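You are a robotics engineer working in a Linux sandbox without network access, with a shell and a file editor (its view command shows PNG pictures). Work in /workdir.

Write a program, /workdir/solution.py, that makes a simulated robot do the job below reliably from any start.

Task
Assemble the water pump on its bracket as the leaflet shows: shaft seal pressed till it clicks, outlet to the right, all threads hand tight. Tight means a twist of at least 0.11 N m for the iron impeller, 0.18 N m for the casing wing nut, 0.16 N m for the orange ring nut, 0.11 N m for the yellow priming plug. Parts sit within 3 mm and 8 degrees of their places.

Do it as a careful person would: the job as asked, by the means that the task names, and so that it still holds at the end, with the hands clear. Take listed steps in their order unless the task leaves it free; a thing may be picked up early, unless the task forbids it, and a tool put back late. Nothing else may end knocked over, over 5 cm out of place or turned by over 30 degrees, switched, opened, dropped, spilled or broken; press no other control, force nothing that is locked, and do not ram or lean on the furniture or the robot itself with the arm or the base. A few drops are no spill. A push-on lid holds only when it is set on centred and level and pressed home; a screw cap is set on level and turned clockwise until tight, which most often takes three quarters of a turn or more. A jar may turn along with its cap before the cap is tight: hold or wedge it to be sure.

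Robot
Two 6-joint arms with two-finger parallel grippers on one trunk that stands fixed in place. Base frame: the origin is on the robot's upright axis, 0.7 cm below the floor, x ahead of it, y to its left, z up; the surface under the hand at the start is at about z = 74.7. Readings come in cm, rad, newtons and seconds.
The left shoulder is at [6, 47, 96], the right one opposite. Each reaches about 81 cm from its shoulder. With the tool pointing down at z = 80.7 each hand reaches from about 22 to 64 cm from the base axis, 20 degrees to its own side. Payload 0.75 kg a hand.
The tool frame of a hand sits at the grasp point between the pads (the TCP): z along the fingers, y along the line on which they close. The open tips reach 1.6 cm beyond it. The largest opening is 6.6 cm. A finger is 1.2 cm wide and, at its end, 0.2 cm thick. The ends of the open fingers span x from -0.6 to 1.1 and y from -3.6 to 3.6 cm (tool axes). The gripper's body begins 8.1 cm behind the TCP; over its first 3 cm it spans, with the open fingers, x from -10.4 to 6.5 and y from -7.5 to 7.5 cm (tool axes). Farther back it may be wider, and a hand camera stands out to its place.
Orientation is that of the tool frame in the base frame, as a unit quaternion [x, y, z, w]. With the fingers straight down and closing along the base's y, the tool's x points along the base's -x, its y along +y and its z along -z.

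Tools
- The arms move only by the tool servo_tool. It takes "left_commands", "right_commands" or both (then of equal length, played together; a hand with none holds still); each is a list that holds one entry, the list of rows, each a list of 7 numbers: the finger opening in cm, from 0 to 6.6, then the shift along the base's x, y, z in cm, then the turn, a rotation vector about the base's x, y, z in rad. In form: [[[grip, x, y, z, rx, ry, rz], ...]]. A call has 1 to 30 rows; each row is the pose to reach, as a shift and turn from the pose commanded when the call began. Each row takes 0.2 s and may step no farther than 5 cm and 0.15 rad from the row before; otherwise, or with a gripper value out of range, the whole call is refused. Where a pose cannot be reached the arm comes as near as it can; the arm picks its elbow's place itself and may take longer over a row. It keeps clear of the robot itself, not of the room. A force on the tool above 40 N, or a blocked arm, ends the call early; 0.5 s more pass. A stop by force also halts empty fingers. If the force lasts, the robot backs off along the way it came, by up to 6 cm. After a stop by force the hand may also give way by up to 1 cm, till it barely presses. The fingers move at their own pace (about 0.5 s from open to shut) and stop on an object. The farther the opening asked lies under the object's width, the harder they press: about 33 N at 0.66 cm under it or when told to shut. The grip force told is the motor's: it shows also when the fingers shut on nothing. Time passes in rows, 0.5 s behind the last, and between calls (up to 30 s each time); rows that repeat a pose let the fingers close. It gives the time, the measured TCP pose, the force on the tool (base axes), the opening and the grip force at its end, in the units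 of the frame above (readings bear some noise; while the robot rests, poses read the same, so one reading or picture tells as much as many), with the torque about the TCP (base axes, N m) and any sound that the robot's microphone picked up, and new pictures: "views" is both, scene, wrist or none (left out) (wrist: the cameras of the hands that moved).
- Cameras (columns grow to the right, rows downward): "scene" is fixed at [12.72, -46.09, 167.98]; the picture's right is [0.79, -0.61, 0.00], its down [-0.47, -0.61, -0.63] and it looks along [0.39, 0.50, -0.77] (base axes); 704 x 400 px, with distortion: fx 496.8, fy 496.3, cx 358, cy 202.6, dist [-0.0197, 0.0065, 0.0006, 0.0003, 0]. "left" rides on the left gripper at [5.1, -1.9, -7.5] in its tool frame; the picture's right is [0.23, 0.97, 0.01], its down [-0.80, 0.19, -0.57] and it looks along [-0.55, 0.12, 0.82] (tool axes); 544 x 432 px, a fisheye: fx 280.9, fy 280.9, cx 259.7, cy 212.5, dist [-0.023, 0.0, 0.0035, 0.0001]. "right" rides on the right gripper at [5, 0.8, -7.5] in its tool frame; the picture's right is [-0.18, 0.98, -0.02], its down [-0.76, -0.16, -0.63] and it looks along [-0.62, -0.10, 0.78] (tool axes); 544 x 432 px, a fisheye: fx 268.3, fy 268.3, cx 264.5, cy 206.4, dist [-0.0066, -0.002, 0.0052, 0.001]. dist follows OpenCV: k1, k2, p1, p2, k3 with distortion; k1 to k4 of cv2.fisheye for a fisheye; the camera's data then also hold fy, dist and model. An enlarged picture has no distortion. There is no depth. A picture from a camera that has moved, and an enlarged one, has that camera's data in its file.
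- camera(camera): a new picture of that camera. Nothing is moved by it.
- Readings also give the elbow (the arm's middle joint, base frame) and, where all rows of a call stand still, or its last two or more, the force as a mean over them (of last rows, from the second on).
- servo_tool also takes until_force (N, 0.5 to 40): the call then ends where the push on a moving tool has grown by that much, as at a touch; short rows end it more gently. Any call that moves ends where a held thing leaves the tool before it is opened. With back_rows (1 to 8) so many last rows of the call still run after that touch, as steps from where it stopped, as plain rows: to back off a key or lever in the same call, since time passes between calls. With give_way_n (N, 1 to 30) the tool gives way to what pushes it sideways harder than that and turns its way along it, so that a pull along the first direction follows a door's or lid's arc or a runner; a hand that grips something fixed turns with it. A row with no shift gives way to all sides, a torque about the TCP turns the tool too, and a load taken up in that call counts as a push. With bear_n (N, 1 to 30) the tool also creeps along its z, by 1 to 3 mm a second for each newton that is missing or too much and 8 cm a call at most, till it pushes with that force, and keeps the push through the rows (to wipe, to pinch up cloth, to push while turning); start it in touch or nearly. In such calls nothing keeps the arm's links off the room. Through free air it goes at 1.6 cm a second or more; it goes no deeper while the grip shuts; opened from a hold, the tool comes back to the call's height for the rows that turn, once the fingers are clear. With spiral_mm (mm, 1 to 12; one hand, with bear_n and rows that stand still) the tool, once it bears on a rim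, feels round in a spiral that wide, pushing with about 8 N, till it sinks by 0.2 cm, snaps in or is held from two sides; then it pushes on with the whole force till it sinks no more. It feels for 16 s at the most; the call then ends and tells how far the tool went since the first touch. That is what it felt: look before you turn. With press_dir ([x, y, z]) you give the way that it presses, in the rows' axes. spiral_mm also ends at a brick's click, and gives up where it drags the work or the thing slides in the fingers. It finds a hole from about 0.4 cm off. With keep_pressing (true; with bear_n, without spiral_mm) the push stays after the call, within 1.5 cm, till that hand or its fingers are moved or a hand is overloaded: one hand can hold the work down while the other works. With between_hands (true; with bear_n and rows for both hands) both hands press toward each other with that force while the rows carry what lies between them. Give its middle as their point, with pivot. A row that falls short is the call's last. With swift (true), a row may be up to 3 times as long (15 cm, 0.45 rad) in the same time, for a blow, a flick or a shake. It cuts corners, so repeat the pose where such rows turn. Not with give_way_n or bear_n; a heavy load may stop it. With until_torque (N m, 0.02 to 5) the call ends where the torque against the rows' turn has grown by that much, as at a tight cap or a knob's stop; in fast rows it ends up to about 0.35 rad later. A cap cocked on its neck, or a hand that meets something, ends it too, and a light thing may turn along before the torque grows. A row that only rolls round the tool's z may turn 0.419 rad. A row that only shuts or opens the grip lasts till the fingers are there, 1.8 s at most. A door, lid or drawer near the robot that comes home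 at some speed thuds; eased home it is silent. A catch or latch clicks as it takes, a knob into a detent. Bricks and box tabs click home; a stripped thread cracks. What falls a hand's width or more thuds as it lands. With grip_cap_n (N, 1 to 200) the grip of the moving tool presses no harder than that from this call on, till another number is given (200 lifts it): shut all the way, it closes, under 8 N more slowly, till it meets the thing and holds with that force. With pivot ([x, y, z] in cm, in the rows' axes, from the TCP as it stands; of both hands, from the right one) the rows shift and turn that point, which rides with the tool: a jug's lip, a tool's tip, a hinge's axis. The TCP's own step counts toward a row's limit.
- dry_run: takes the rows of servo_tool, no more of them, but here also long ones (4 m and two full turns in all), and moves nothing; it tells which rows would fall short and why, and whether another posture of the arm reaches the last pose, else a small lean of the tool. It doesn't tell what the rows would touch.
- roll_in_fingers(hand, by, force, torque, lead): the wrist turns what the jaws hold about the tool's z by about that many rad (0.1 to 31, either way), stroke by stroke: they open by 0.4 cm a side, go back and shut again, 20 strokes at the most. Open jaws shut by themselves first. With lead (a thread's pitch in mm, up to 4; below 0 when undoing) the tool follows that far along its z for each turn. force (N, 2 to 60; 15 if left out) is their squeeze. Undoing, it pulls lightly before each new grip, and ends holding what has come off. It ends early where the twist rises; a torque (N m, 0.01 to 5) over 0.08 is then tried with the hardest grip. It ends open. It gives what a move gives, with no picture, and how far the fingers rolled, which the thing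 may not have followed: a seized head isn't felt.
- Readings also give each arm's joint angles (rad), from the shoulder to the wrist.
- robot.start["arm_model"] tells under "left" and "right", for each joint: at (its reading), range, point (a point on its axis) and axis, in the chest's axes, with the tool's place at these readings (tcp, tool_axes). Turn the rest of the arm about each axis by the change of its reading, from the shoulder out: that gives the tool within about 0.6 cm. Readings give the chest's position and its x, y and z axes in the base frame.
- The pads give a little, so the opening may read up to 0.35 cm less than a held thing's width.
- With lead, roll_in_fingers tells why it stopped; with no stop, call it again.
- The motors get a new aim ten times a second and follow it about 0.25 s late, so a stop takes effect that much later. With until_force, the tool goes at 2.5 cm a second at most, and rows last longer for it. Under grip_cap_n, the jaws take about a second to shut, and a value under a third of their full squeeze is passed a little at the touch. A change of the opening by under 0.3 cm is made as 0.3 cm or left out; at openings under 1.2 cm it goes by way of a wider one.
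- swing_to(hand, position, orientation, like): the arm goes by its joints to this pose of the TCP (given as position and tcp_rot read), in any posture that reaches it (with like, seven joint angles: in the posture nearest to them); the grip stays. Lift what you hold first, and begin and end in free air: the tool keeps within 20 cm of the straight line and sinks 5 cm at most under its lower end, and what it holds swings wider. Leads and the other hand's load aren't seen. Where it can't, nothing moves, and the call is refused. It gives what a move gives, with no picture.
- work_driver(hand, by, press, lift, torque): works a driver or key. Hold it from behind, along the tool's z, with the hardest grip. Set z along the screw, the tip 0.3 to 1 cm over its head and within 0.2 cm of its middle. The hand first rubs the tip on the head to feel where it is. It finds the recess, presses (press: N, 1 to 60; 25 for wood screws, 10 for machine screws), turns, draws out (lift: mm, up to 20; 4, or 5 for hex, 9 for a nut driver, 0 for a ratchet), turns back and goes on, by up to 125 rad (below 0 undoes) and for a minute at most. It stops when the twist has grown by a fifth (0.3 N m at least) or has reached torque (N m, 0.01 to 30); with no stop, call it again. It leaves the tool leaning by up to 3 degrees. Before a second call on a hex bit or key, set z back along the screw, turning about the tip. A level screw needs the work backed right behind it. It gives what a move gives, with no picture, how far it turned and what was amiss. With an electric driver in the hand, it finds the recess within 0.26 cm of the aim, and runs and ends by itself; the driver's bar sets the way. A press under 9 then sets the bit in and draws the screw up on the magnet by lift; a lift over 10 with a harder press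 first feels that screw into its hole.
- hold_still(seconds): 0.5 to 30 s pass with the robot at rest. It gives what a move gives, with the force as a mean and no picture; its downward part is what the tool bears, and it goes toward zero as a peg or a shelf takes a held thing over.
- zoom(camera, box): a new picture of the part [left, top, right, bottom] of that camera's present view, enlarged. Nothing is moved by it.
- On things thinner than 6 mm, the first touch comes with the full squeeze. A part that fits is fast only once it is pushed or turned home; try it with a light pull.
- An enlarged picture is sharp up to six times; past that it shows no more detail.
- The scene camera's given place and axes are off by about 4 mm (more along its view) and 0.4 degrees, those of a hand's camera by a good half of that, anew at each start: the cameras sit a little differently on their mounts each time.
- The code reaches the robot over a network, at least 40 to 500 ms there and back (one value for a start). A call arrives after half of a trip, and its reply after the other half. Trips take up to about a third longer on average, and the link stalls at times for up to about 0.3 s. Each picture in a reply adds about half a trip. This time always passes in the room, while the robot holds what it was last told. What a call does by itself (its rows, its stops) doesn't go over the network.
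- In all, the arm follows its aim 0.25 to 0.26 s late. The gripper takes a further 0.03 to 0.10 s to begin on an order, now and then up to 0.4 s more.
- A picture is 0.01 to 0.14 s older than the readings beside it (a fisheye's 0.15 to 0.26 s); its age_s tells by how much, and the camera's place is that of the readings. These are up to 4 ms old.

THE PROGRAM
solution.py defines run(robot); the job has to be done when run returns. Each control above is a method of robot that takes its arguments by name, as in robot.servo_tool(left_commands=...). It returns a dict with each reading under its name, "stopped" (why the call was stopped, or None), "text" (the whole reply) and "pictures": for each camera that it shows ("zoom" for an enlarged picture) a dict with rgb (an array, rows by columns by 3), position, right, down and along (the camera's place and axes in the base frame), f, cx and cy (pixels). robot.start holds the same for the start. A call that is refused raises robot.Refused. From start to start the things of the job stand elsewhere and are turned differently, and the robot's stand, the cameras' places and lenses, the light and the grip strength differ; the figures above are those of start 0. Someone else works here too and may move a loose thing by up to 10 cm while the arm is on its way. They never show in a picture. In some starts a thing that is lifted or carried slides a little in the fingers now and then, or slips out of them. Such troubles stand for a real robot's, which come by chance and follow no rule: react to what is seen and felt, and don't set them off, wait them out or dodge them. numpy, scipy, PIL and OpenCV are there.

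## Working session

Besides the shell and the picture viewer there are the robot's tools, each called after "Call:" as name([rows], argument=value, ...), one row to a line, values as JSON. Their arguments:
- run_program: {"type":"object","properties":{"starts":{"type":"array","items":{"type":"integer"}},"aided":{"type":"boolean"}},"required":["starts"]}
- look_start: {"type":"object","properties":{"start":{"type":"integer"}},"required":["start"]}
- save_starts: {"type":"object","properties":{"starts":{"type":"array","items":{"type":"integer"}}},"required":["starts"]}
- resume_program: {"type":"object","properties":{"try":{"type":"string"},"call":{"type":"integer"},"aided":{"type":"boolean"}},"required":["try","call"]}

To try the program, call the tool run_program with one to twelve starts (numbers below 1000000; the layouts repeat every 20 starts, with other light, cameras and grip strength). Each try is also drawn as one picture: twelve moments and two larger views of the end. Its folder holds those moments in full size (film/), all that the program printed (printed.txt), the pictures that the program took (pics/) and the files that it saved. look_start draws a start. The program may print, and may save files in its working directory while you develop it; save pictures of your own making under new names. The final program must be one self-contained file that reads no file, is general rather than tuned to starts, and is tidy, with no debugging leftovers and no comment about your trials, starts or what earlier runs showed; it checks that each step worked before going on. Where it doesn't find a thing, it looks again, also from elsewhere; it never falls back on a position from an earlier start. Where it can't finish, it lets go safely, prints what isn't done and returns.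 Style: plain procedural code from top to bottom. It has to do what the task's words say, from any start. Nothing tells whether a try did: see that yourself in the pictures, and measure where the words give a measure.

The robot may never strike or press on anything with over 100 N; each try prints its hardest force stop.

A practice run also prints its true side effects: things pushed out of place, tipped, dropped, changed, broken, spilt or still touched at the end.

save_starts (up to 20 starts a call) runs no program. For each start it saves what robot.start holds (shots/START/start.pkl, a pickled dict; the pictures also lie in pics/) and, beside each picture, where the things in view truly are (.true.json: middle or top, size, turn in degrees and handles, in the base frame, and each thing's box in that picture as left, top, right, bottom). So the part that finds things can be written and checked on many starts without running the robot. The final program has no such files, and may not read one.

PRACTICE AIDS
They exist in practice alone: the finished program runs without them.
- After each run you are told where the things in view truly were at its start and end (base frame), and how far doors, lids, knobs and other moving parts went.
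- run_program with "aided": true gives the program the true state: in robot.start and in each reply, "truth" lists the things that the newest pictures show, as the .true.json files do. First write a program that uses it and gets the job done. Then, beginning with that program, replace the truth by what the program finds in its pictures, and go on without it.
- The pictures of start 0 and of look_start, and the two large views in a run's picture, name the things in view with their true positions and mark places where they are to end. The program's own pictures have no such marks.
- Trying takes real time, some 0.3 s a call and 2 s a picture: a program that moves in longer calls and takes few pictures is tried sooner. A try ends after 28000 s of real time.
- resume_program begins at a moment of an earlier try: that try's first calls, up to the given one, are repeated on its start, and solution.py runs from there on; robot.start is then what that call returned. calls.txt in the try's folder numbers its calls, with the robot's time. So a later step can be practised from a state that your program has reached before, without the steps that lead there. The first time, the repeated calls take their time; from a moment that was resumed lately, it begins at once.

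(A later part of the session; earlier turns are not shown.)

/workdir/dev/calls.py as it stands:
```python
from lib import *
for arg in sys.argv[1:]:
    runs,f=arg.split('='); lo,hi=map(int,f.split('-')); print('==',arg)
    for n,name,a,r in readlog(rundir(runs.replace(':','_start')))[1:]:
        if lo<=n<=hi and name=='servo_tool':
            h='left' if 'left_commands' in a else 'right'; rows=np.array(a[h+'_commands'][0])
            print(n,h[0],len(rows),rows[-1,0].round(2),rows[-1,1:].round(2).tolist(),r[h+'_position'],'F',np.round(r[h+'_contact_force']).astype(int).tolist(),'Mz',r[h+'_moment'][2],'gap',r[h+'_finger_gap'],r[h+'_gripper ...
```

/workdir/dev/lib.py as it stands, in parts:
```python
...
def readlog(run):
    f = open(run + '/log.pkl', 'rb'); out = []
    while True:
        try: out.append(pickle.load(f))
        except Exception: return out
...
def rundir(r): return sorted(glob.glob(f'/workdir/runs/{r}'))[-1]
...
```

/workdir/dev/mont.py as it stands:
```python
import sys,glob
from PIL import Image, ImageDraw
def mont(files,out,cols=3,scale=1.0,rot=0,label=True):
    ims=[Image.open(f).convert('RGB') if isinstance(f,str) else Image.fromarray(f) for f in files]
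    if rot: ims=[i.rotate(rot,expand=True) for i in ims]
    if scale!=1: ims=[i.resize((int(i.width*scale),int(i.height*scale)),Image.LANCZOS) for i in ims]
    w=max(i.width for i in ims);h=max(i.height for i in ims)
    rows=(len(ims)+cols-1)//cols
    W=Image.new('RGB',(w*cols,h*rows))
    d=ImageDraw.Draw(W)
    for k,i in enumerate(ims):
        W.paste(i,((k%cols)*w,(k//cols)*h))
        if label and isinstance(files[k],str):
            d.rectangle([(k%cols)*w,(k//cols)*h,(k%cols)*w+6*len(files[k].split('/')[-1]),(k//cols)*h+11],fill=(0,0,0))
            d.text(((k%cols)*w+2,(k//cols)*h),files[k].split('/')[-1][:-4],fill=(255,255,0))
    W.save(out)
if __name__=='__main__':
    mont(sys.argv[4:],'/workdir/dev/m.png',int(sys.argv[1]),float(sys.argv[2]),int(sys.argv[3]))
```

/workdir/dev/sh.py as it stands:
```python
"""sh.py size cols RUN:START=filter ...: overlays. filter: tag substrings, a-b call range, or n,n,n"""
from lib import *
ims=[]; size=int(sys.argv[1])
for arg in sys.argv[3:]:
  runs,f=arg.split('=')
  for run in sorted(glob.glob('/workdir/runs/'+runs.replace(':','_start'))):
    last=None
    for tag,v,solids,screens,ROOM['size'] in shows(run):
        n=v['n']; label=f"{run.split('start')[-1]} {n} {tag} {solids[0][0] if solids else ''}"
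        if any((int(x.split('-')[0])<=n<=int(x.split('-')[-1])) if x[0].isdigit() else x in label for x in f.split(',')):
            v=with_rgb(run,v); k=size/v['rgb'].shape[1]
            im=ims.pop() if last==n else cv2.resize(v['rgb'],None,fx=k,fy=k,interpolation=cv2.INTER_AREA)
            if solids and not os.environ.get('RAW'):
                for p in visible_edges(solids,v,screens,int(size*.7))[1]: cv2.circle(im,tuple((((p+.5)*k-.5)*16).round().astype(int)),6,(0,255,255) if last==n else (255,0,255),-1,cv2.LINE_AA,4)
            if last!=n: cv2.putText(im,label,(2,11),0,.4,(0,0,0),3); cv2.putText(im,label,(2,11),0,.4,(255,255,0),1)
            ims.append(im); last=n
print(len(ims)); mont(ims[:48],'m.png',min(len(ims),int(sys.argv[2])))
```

```bash
cd /workdir/dev && ./lg 029:261 'plan|gap|down|SETB|inspect|STATE|!!|watch' 2285-2760 140 | grep -v "^.*sway.*off \[.* [4-9]\.[0-9]*\]" | head -70; python3 - <<'E'
from lib import *
L=readlog(rundir('029_start261'))[1:]
last=None
for n,name,a,r in L:
    if n>2600 and r.get('truth'):
        w=[(t['centre'],t.get('tilt')) for t in r['truth'] if 'green' in t['name']]
        if w and w!=last: print(n,w); last=w
E
```

```text
== 029_start261
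2298 gap 2.09 2.19 32.90
2300 watch [-.3 -.7 .2 -1.1 -1.3 -.1] .13 .00
2302 watch [0 0 0 0 0 0] .07 sway [-.5 -.6 -.4] off [-.4 .5 .1 -2.2 -.6 13.6]
2308 watch [0 .1 0 0 0 -.1] .08 sway [.3 .1 -.6] off [-.4 .3 .1 -1.3 -1.3 2.9]
2319 !! (right hand): the held thing left the tool
2319 down [1.9 -1.5 -.1] [-2.6, -3.1, -.9] ([50.9, 3.2, 81.7], -165.0, 6)
2320 SETBACK the washer is not seen in the fingers 
2325 inspect washer [49.51 1.94 7.99] tilt 3.78 -.34
2328 inspect washer [49.73 1.95 7.84] tilt 7.59 -.19
2328 STATE washer find_again
2351 inspect washer [51.01 3.33 8.01] tilt 6.23 -.03
2351 STATE washer mount
2351 plan washer .00 ('left', True, ([22., 23.]), (2.2)) 2.76 
2370 gap 1.95 2.19 32.90
2372 watch [-.2 -2.8 .1 .4 -4.9 .7] .06 -.07
2374 watch [0 0 0 0 0 -.1] .05 sway [.3 -.3 .1] off [-.1 -.1 0 .3 1.4 16. ]
2388 down [-.8 -.2 -3.3] [3.2, -2.9, 9.0] ([49.8, 1.8, 82.1], -164.0, 0)
2389 watch [0 0 0 0 0 -.1] .03 sway [.1 -.3 .1] off [-.2 .1 .3 .7 .4 3.4]
2411 down [0 -.3 -3.3] [.6, .2, 4.3] ([49.7, 1.7, 82.1], -164.0, 2)
2412 watch [.1 .1 0 0 0 0 ] .07 sway [.3 -.2 0 ] off [-1.7 -1.5 .1 -.2 0 3.5]
2428 down [-.5 .7 -3.6] [-7.9, 7.0, 3.7] ([49.8, 1.6, 82.1], -164.0, 3)
2429 watch [0 0 0 0 0 0] .04 sway [-.1 -.1 0 ] off [-2.1 -1.9 -.3 .6 -.6 3.5]
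2431 watch [0 0 0 0 0 0] .03 sway [.2 -.2 .1] off [.2 .2 .2 .9 -.5 3.6]
2453 down [.3 -2.3 -3.4] [8.2, -6.8, 11.2] ([49.7, 1.9, 82.1], -164.0, 1)
2454 watch [.1 0 0 0 0 .1] .03 sway [.5 -.3 -.2] off [.4 .5 .1 -.6 2.4 3.6]
2484 down [.9 -2.2 -3.4] [-3.1, 1.8, 5.9] ([49.6, 1.9, 82.1], -164.0, 2)
2485 watch [0 0 0 .1 0 -.1] .07 sway [.3 0 0 ] off [-1.6 -1.5 0 -1.4 2. 3.7]
2511 down [-1.2 .3 -3.7] [-4.3, 5.1, 4.7] ([49.8, 1.7, 82.1], -164.0, 3)
2512 watch [0 0 0 0 0 -.1] .03 sway [0 0 .4] off [-2.4 -1.5 .5 1.2 -.5 3.3]
2514 watch [0 0 0 0 0 0] .03 sway [-.1 0 .1] off [0 .2 .5 .7 .2 3.6]
2529 down [.7 -.8 -3.7] [.3, -.4, 6.4] ([49.6, 1.9, 82.1], -164.0, 1)
2530 watch [.1 0 0 0 0 0 ] .04 sway [.2 -.5 0 ] off [.6 1. .6 -1.2 1.6 4. ]
2532 watch [0 0 0 0 0 .1] .04 sway [-.5 .1 1.9] off [.9 .7 0 -2.2 2.2 2.1]
2555 down [-.7 .5 -2.1] [8.2, -8.2, 7.3] ([49.7, 1.6, 82.1], -164.0, 2)
2556 watch [0 .1 0 0 0 0 ] .06 sway [.4 -.3 .2] off [-1.7 -1.4 0 -.5 -.6 3.5]
2584 down [.3 -1. -3.5] [2.1, -2.9, 5.5] ([49.7, 1.8, 82.1], -164.0, 2)
2585 watch [0 .1 0 .1 0 -.2] .05 sway [.2 -.1 .1] off [-1.2 -1.5 -.1 .3 1.2 3.5]
2587 watch [0 0 0 0 0 .1] .03 sway [.1 -.3 .1] off [.2 .1 -.1 1.6 -.3 3.6]
2599 down [-1.4 .6 -3.6] [8.5, -8.7, 4.9] ([49.8, 1.7, 82.1], -164.0, 1)
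2600 watch [0 0 0 0 0 0] .03 sway [.2 -.2 .1] off [.6 .6 -.2 .5 -.3 3.7]
2627 down [2.8 3.5 -3.7] [3.7, -1.9, 4.4] ([49.5, 1.2, 82.1], -165.0, 3)
2628 watch [0 0 0 0 0 0] .04 sway [0 -.4 0 ] off [-1.6 -2.2 -.7 -2.1 -4.7 3.5]
2652 down [-.3 1.3 -3.3] [-8.0, 9.6, 4.8] ([49.8, 1.7, 82.1], -164.0, 2)
2653 watch [0 0 0 0 0 -.1] .04 sway [0 -.2 0 ] off [-1.7 -1.6 0 .8 -.4 3.5]
2653 SETBACK the washer does not go on 
2663 inspect washer [31.81 1.72 .3 ] tilt .02 .11
2663 STATE washer mount
2663 plan washer .00 ('left', True, ([17., 17.]), (2.2)) 1.90 
2677 gap 2.07 2.19 33.10
2679 watch [-.5 -.5 .1 -.8 1.9 .1] .07 -.05
2681 watch [0 -.1 0 .1 0 -.1] .05 sway [.1 -.2 .6] off [.6 .5 .1 -.9 2.8 11.2]
2685 watch [.1 0 0 0 0 0 ] .05 sway [.6 -.6 .3] off [.3 .4 .1 -2.9 .3 4. ]
2695 !! (left hand): the held thing left the tool
2695 down [-2.3 -2.5 -1.7] [2.4, -2.9, 3.0] ([50.4, 1.1, 82.0], -160.0, 18)
2696 watch [.1 -.5 0 1.5 -3.5 3.4] -.42 .27
2696 SETBACK the washer is not seen in the fingers 
2701 inspect washer [49.65 2.23 7.9 ] tilt .28 -.30
2705 inspect washer [49.58 1.87 7.92] tilt .15 -.25
2705 STATE washer find_again
2728 inspect washer [52.68 1.05 .13] tilt 45.95 -.48
2731 inspect washer [52.47 1.35 -.43] tilt 31.76 -.36
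2734 inspect washer [49.53 1.95 7.88] tilt .23 -.26
2737 inspect washer [49.74 1.99 7.76] tilt 6.59 -.16
2601 [([49.4, 2.0, 82.2], 2)]
2602 [([49.3, 2.1, 82.1], 2)]
2603 [([49.7, 1.8, 82.3], 0)]
2604 [([49.8, 1.5, 82.4], 1)]
2605 [([49.8, 1.5, 82.2], 1)]
2606 [([49.7, 1.6, 82.2], 0)]
2607 [([49.8, 1.5, 82.5], 0)]
2608 [([49.7, 1.5, 82.5], 0)]
2609 [([49.8, 1.5, 82.6], 0)]
2610 [([49.8, 1.4, 82.5], 1)]
2611 [([49.8, 1.6, 82.1], 1)]
2614 [([49.9, 1.6, 82.1], 1)]
2622 [([49.9, 1.6, 82.1], 2)]
2627 [([49.5, 1.2, 82.1], 3)]
2629 [([49.9, 1.4, 84.3], 1)]
2630 [([49.7, 1.6, 84.3], 0)]
2631 [([49.7, 1.9, 84.1], 0)]
2632 [([49.9, 1.8, 84.0], 0)]
2633 [([49.7, 1.9, 83.3], 0)]
2634 [([49.7, 1.6, 83.2], 1)]
2636 [([49.7, 1.5, 82.8], 1)]
2637 [([49.5, 1.7, 82.2], 1)]
2639 [([49.7, 1.9, 82.4], 1)]
2640 [([49.9, 1.8, 82.4], 2)]
2641 [([49.8, 1.7, 82.4], 2)]
2642 [([49.8, 1.7, 82.3], 1)]
2643 [([49.7, 1.8, 82.2], 1)]
2644 [([49.8, 1.9, 82.3], 1)]
2645 [([49.9, 1.9, 82.4], 1)]
2646 [([49.8, 1.8, 82.3], 1)]
2647 [([49.9, 1.8, 82.3], 2)]
2648 [([49.8, 1.8, 82.1], 2)]
2649 [([49.8, 1.7, 82.1], 2)]
2651 [([49.9, 1.6, 82.1], 2)]
2652 [([49.8, 1.7, 82.1], 2)]
2654 [([49.6, 2.0, 82.1], 1)]
2655 [([31.9, 1.4, 74.3], 1)]
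2656 [([31.8, 1.4, 74.3], 1)]
2657 [([31.8, 1.4, 73.9], 0)]
2677 [([32.0, 1.3, 73.9], 1)]
2678 [([32.0, 1.0, 76.5], 1)]
2680 [([49.6, 2.0, 82.9], 1)]
2682 [([49.8, 1.7, 82.8], 0)]
2683 [([49.8, 1.6, 82.7], 0)]
2684 [([49.5, 1.7, 82.2], 1)]
2685 [([49.4, 1.7, 82.1], 1)]
2686 [([49.7, 1.7, 82.0], 1)]
2687 [([49.8, 1.6, 82.0], 1)]
2688 [([49.8, 1.6, 81.8], 0)]
2693 [([49.7, 1.7, 81.8], 1)]
2695 [([50.4, 1.1, 82.0], 18)]
2696 [([50.4, 1.1, 82.0], 19)]
2697 [([50.5, 0.9, 81.8], 0)]
2698 [([66.0, -3.5, 74.8], 90)]
```

```bash
cd /workdir/dev && ./lg 029:277 'plan|gap|down|SETB|inspect|!!|watch|at grip|wiggle' 300-625 140 | head -70;  ./lg 029:277 . 885-990 140 | head -20
```

```text
== 029_start277
312 at grip [.19 -.09 -.59] 10.70
313 gap 1.97 2.16 30.10
315 watch [0 -.2 0 .2 1.9 .2] .15 -.01
317 watch [-.1 .1 0 0 -.1 .2] .15 sway [-.1 .4 -.2] off [-.2 .3 -.2 -.4 -1. 26.1]
319 watch [0 0 0 .1 0 -.2] .15 sway [0 .5 -.4] off [-.7 1. -.1 -1.8 -2.3 16.6]
333 down [-.5 -.4 .1] [1.0, .6, 5.3] ([52.5, -2.7, 79.0], -39.0, 0)
334 watch [4.6 32. -1.9 -12.5 .1 -4.2] -.28 .04
334 SETBACK the shim is not seen in the fingers 
350 inspect shim [30.5 -4.32 .03] tilt .10 .14
350 plan shim .00 ('right', True, ([23., 23.]), (2.2)) 1.95 
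374 at grip [.32 .22 -1.09] 10.70
375 gap 2.02 2.16 29.20
377 watch [-.1 -.1 .1 0 .8 -.1] .17 -.00
379 watch [0 .1 0 0 0 0 ] .14 sway [.2 .3 0 ] off [-.1 .4 0 1.1 -1.1 29.6]
382 watch [0 -.2 0 0 0 -.1] .15 sway [-.4 .2 -.4] off [.1 -.1 .1 0 -.2 13.8]
403 down [-.1 -.2 -.3] [-5.1, -3.5, 6.9] ([52.5, -2.7, 79.0], 81.0, 1)
404 watch [3.5 32. -1.5 -12.2 .4 -5.1] -.29 .03
404 SETBACK the shim is not seen in the fingers 
419 inspect shim [30.62 -4.45 .03] tilt .22 .12
419 plan shim .00 ('right', True, ([23., 23.]), (2.2)) 1.95 
434 at grip [-.56 .39 -.25] 13.00
435 gap 1.97 2.16 30.10
437 watch [.6 -.5 -.2 -1.2 -2.6 .8] .17 -.02
438 !! (right hand): the held thing left the tool
438 SETBACK the right arm has not got to its goal: (right hand): the held thing left the tool
443 inspect shim [30.43 -3.67 8.72] tilt 5.76 -.43
446 inspect shim [30.24 -4.41 8.72] tilt 24.06 -.51
469 inspect shim [31.15 -3.87 .04] tilt .26 .14
469 plan shim .00 ('right', True, ([23., 23.]), (2.2)) 1.99 
480 at grip [-.08 -.61 -.95] 8.70
481 gap 1.97 2.16 29.80
483 watch [0 0 0 -.1 .2 0 ] .14 -.01
484 !! heard: thud | (right hand): the held thing left the tool
484 SETBACK the right arm has not got to its goal: (right hand): the held thing left the tool
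489 inspect shim [46.86 -2.55 10.09] tilt 7.70 -.56
492 inspect shim [46.57 -2.22 10.21] tilt 22.51 -.55
515 inspect shim [43.87 -2.24 0 ] tilt .20 .14
515 plan shim .00 ('right', True, ([23., 23.]), (2.2)) 2.03 
528 at grip [.11 -.52 -.77] 12.00
529 gap 1.97 2.16 30.30
531 watch [-.8 -.2 .3 -.7 2.3 .3] .17 -.05
533 watch [-.1 .3 0 .1 0 0 ] .14 sway [-.1 .4 -.7] off [-.5 .6 -.1 -.4 -1.6 27. ]
536 watch [0 -.1 0 0 0 -.1] .13 sway [.2 .4 .3] off [0 .2 .2 -.9 -.8 13.4]
560 down [.1 -.3 .4] [-6.7, -6.7, 3.9] ([52.5, -2.7, 79.0], 145.0, 0)
561 watch [4.6 32.5 -2.4 -11.8 .1 -4.2] -.32 .07
561 SETBACK the shim is not seen in the fingers 
576 inspect shim [30.48 -4.52 .02] tilt .17 .12
576 plan shim .00 ('right', True, ([23., 23.]), (2.2)) 2.09 
594 at grip [-.31 0 -.74] 10.10
595 gap 2.02 2.16 30.00
597 watch [.4 -.2 -.2 -.1 -1.8 0 ] .15 .01
599 watch [0 0 0 0 0 .1] .15 sway [.3 .6 .6] off [.2 .3 .3 -2.8 -.9 25.4]
603 watch [0 0 0 0 0 -.1] .14 sway [-.2 .2 -.3] off [-.1 0 -.1 1. .8 17.2]
614 down [.3 -.2 0 ] [-8.8, -9.3, 4.2] ([52.4, -2.7, 79.0], -20.0, 1)
615 watch [-8.1 30.1 3.4 -14.1 .1 -4.1] -.24 sway [-.1 .1 -.2] off [-11.6 29.3 -.1 8.6 7.5 9.2]
616 !! (right hand): F 40 N 
619 watch [1.3 -2.7 -1.1 -4.7 2.9 -1.4] -.35 .11
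619 SETBACK the shim is not seen in the fingers 
619 SETBACK SKIPPED shim
620 !! (right hand): F 40 N 
== 029_start277
885 SEATED impeller [.2 0 0 -.4 0 .3] ([52.4, -2.7, 80.4], -121.0, 0)
885 STATE gasket mount
885 plan gasket .00 ('right', True, ([17., 17.]), (.6)) 2.91 
887 sight gasket [.75 .59 0 -.46 -.37 -.32] .11
892 sight gasket [-.26 .01 0 .13 .12 .36] .08
902 at grip [.33 .12 -.82] 10.90
903 gap .57 .58 30.20
905 !! (right hand): the held thing left the tool
905 SETBACK the right arm has not got to its goal: (right hand): the held thing left the tool
910 inspect gasket [51.61 -2.6 13.81] tilt 1.49 -.45
913 inspect gasket [52.15 -2.97 13.96] tilt 9.43 -.37
913 STATE gasket find_again
936 inspect gasket [52.22 -3.58 3.45] tilt 3.59 .09
936 STATE gasket mount
939 SEATED gasket [3.7 1.3 0 -1.3 -4.6 1.6] ([52.3, -3.2, 78.2], -136.0, 3)
948 nudge right [-1.25 -4.65 0 ] 1.87 [-.19 -.24 .44]
954 SEATED gasket [.3 .1 0 0 .5 -.5] ([52.4, -2.7, 77.9], -135.0, 0)
954 STATE diffuser mount
954 plan diffuser .00 ('right', True, ([23., 23.]), (2.9)) .93 
```

```bash
cd /workdir/dev && python3 calls.py 029:261=2309-2319 | cut -c1-130;  python3 calls.py 029:261=2686-2698 | cut -c1-130; ./lg 029:273 . 465-730 130 | head -50; python3 sh.py 300 5 029:277=319,334,404,615 029:273=490-730
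```

```text
== 029:261=2309-2319
2309 r 1 0.0 [0.13, 0.13, 0.03, 0.01, -0.01, -0.0] [49.81, 1.41, 83.43] F [-5, -6, 2] Mz 0.02 gap 2.09 32.8
2310 r 1 0.0 [-0.02, 0.23, -0.01, 0.01, -0.0, 0.0] [50.0, 1.61, 83.52] F [1, 2, 3] Mz 0.01 gap 2.09 32.8
2311 r 1 0.0 [-0.22, 0.02, -0.13, -0.01, 0.0, 0.0] [49.87, 1.48, 83.32] F [-11, -11, 2] Mz -0.01 gap 2.09 32.7
2312 r 1 0.0 [-0.0, 0.18, 0.19, 0.0, -0.0, -0.0] [49.85, 1.64, 83.36] F [-14, -15, 1] Mz -0.05 gap 2.09 33.4
2313 r 1 0.0 [0.06, 0.01, 0.17, -0.0, -0.0, -0.0] [49.88, 1.67, 83.48] F [-11, -12, 1] Mz -0.04 gap 2.09 33.0
2314 r 1 0.0 [-0.04, -0.1, -0.1, -0.0, 0.0, -0.0] [49.93, 1.61, 83.49] F [-6, -8, 1] Mz -0.04 gap 2.09 32.8
2315 r 1 0.0 [-0.1, -0.05, -0.13, -0.0, 0.0, -0.0] [49.85, 1.68, 83.49] F [1, 2, 3] Mz 0.02 gap 2.09 32.9
2316 r 1 0.0 [-0.02, -0.12, -0.13, -0.0, 0.0, -0.0] [49.91, 1.54, 83.46] F [-2, -1, 2] Mz 0.02 gap 2.09 33.1
2317 r 1 0.0 [-0.06, 0.01, -0.2, 0.0, 0.0, 0.0] [49.81, 1.58, 83.33] F [-2, -3, 3] Mz 0.03 gap 2.09 33.5
2318 r 1 0.0 [0.06, -0.02, -0.15, 0.0, -0.0, 0.0] [49.83, 1.6, 83.28] F [-4, -6, 8] Mz 0.15 gap 2.04 32.2
2319 r 1 0.0 [0.05, -0.03, -0.15, 0.0, 0.0, -0.0] [49.67, 1.75, 83.13] F [-3, -3, -1] Mz -0.03 gap 0.0 26.4
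== 029:261=2686-2698
2686 l 1 0.0 [0.33, 0.01, -0.08, -0.0, -0.01, 0.0] [49.67, 1.0, 83.58] F [-3, 4, 2] Mz -0.01 gap 2.07 32.6
2687 l 1 0.0 [0.06, 0.06, -0.17, -0.0, 0.0, 0.0] [49.75, 0.94, 83.51] F [2, -3, 3] Mz -0.02 gap 2.07 32.6
2688 l 1 0.0 [-0.03, 0.05, -0.15, 0.0, 0.0, 0.0] [49.76, 0.93, 83.34] F [8, -9, 6] Mz 0.03 gap 2.07 33.0
2689 l 1 0.0 [-0.04, 0.06, -0.06, 0.0, 0.0, -0.0] [49.75, 0.95, 83.34] F [-11, 10, 2] Mz -0.03 gap 2.07 33.6
2690 l 1 0.0 [-0.03, 0.05, -0.06, 0.0, 0.0, 0.0] [49.75, 0.95, 83.34] F [8, -9, 4] Mz -0.01 gap 2.07 33.4
2691 l 1 0.0 [-0.03, 0.05, -0.06, 0.0, 0.0, 0.0] [49.76, 0.95, 83.34] F [8, -9, 5] Mz -0.04 gap 2.07 33.2
2692 l 1 0.0 [-0.04, 0.05, -0.06, 0.0, 0.0, 0.0] [49.75, 0.96, 83.34] F [12, -13, 5] Mz -0.04 gap 2.07 32.9
2693 l 1 0.0 [-0.04, 0.04, -0.06, 0.0, 0.0, 0.0] [49.66, 1.07, 83.33] F [-9, 8, 3] Mz 0.02 gap 2.07 32.9
2694 l 1 0.0 [0.03, -0.03, -0.05, -0.0, -0.0, -0.0] [49.66, 1.07, 83.33] F [-3, 3, 4] Mz 0.0 gap 2.07 33.3
2695 l 1 0.0 [0.03, -0.03, -0.05, -0.0, -0.0, -0.0] [49.94, 1.27, 83.45] F [2, -3, 3] Mz 0.01 gap 0.0 23.7
2697 l 2 1.0 [0.0, 0.0, 0.0, 0.0, 0.0, 0.0] [49.78, 1.11, 83.47] F [3, -2, 1] Mz 0.03 gap 0.99 0.1
2698 l 9 1.0 [0.09, -0.59, 7.06, -0.04, -0.03, -0.0] [50.01, 0.85, 88.78] F [5, -5, -6] Mz -0.05 gap 0.99 0.1
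== 029_start273
470 sight gasket [.18 -.41 0 -.23 -.01 .23] .09
475 at grip [.04 .15 -1.44] 11.10
476 gap .63 .60 33.10
480 gasket 8.50 [.62 .51 .64] ([55.8, -10.1, 84.8], -49.0, 8)
487 !! (right hand): the held thing left the tool
487 gasket 3.20 [-.84 .03 -6.41] ([56.1, -10.5, 79.0], -34.0, 26)
487 SETBACK the gasket has slipped out 
492 inspect gasket [55.4 -9.6 6.48] tilt 6.08 -.19
495 inspect gasket [55.7 -9.57 6.75] tilt 16.21 -.16
495 STATE gasket find_again
516 inspect gasket [56.08 -9.72 5.55] tilt 25.62 .05
516 STATE gasket mount
516 plan gasket .00 ('right', True, ([14., 11.]), (.6)) 2.32 
518 sight gasket [-3.26 -3.6 -.44 .11 -1.18 -2.31] .00
527 sight gasket [-.16 -1.06 .26 .58 -.32 -.66] .01
539 at grip [.44 .36 .13] 4.40
540 gap .65 .60 33.10
540 way out [-1.07 .73 0 ]
543 !! (right hand): F 40 N 
543 SETBACK the right arm has not got to its goal: (right hand): F 40 N 
548 inspect gasket [54.41 -9.01 12.29] tilt 34.96 -.39
551 inspect gasket [54.62 -7.94 12.34] tilt 17.87 -.35
551 STATE gasket find_again
691 inspect gasket [52.99 -10.12 3.65] tilt 30.12 .09
691 STATE gasket mount
691 plan gasket .00 ('right', True, ([19., 11.]), (.6)) 2.75 
693 sight gasket [1.29 -3.63 -.17 -.28 -.21 -.1 ] .03
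703 sight gasket [-.59 .11 -.33 .16 .12 -.05] .01
718 at grip [1.07 .05 .34] 4.70
719 gap .61 .60 32.80
721 !! (right hand): F 40 N 
721 SETBACK the right arm has not got to its goal: (right hand): F 40 N 
726 inspect gasket [51.68 -11.25 8.29] tilt 3.70 -.30
729 inspect gasket [51.49 -11.11 8.52] tilt 10.72 -.31
729 STATE gasket find_again
16
```

View /workdir/dev/m.png

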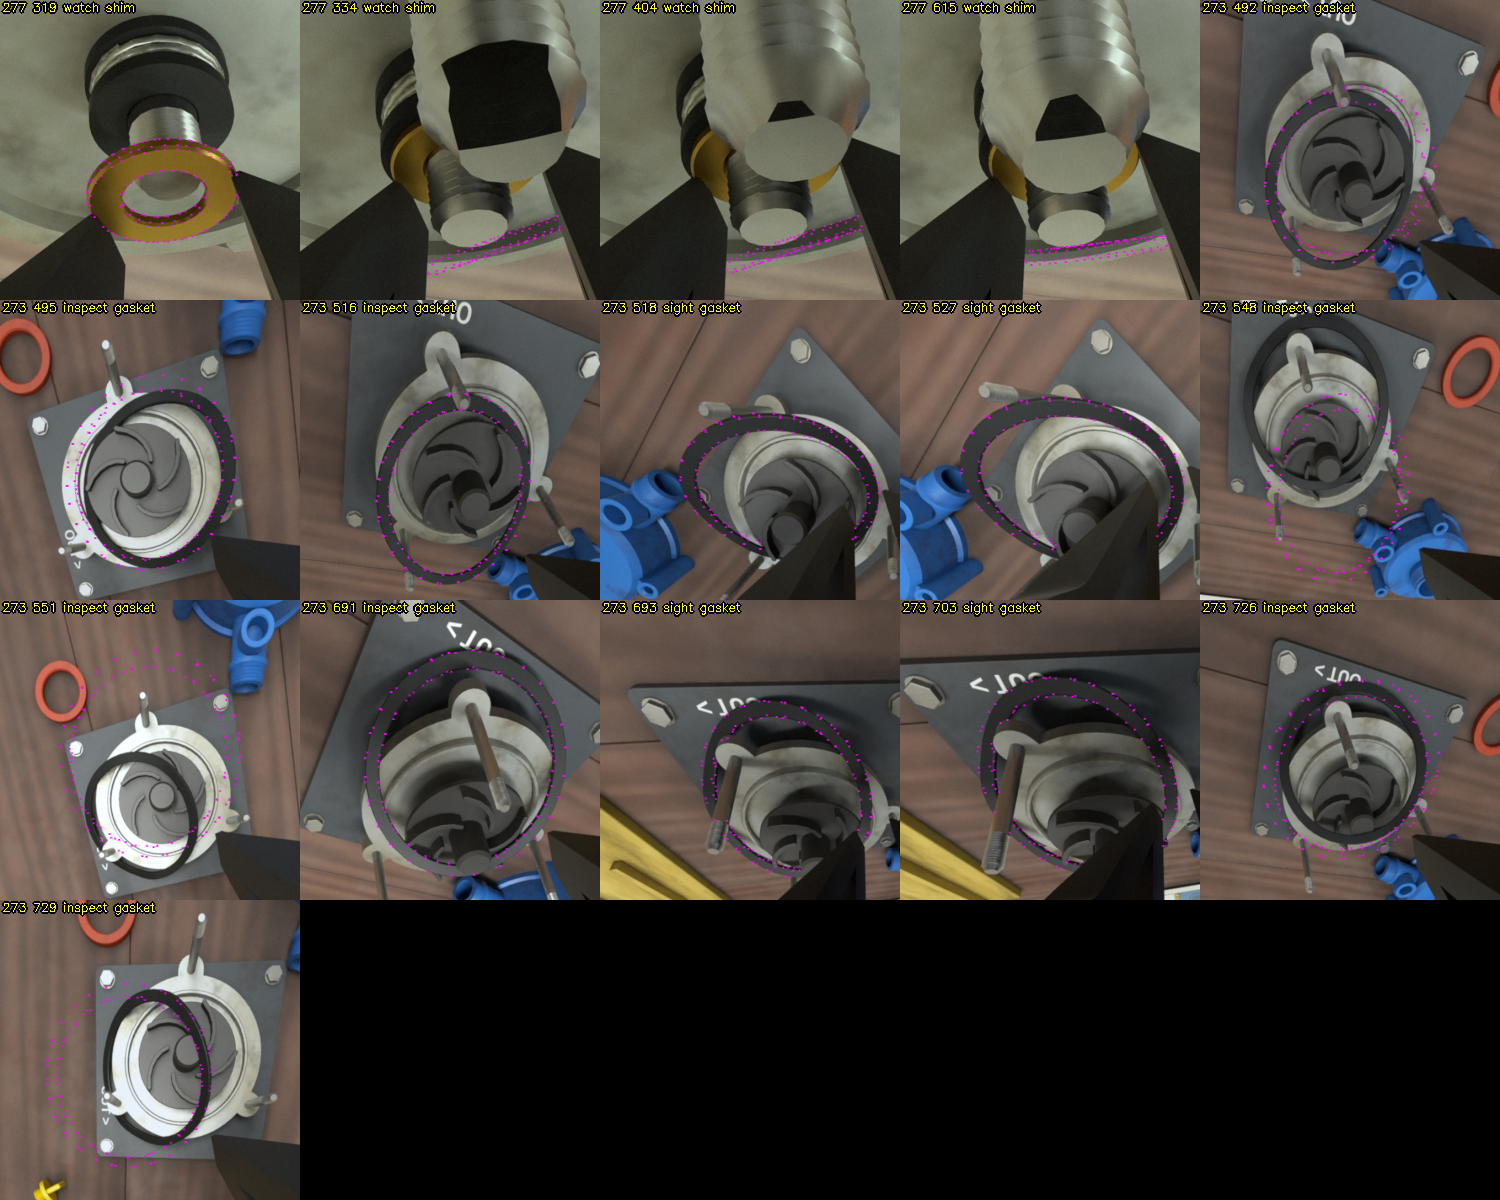

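```bash
cd /workdir/dev; ls; wc -l src/*; cat build.sh; cat b; cat ed.py
```

```text
__pycache__
b
ba.py
build.sh
calls.py
cam.py
devtail.py
e1.py
e10.py
e11.py
e12.py
e13.py
e2.py
e3.py
e4.py
e5.py
e6.py
e7.py
e8.py
e9.py
ed.py
fiterr.py
fiterr2.py
kin.py
lg
lib.py
m.png
m2.png
m3.png
mont.py
o0
o1
offline.py
p1.py
p2.py
p3.py
p4.py
par
sfm.py
sh.py
src
src_026
src_028
t.py
t1.py
t2.py
t3.py
t4.py
t5.py
t6.py
t7.py
t8.py
t9.py
t_base.py
t_blk.py
t_br.py
t_cal.py
t_cal2.py
t_col.py
t_col2.py
t_col3.py
t_cov.py
t_det.py
t_f2.py
t_fing.py
t_gap.py
t_hull.py
t_ins.py
t_ins2.py
t_lift.py
t_miss.py
t_nr.py
t_p1.py
t_p2.py
t_p3.py
t_p4.py
t_plan.py
t_rank.py
t_rg.py
t_seal.py
t_servo.py
t_servo2.py
t_servo3.py
t_show.py
t_st.py
t_tq.py
t_tq2.py
t_tr.py
t_trim.py
trims.npy
tune.py
   260 src/10_geometry.py
   140 src/14_solids.py
    56 src/15_shapes.py
   263 src/20_motion.py
   155 src/25_fit.py
   161 src/30_calib.py
   208 src/35_find.py
   146 src/38_search.py
   158 src/40_plan.py
   258 src/45_handle.py
   112 src/50_screw.py
   225 src/60_job.py
  2142 total
#!/bin/bash
# usage: build.sh [experiment file]  (no argument: final program)
cd /workdir
if [ -z "$1" ]; then cat dev/src/*.py > solution.py; else (echo 'import os; os.environ["OPENBLAS_NUM_THREADS"]="1"'; cat dev/src/*.py dev/devtail.py "$@") > solution.py; fi
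(echo 'import os; os.environ["OPENBLAS_NUM_THREADS"]="1"'; cat dev/src/*.py dev/devtail.py dev/offline.py) > dev/lib.py
python3 -m py_compile solution.py
#!/bin/bash
/workdir/dev/build.sh dev/${1:-e1}.py
def sub(path, old, new):
    import glob
    path = glob.glob(f'/workdir/dev/src/{path}*')[0] if path[0].isdigit() else '/workdir/dev/' + path
    s=open(path).read(); assert s.count(old)==1, (path, old, s.count(old)); open(path,'w').write(s.replace(old,new))
def put(text):
    """replace top-level functions by name"""
    import glob, re
    for block in re.split(r'\n\n\n(?=def |@)', text.strip()):
        name = re.search(r'def (\w+)', block).group(1)
        for path in sorted(glob.glob('/workdir/dev/src/*.py')):
            s = open(path).read()
            m = re.search(r'^(@cache\n)?def ' + name + r'\(.*?(?=\n\n\n|\n*\Z)', s, re.S | re.M)
            if m: open(path, 'w').write(s[:m.start()] + block + s[m.end():]); last = path, block; break
        else:
            s = open(last[0]).read(); open(last[0], 'w').write(s.replace(last[1], last[1] + '\n\n\n' + block)); last = last[0], block
def cut(*names):
    import glob, re
    for name in names:
        for path in sorted(glob.glob('/workdir/dev/src/*.py')):
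            s = open(path).read(); open(path, 'w').write(re.sub(r'\n\n\n(@cache\n)?def ' + name + r'\(.*?(?=\n\n\n|\n*\Z)', '', s, flags=re.S))
```

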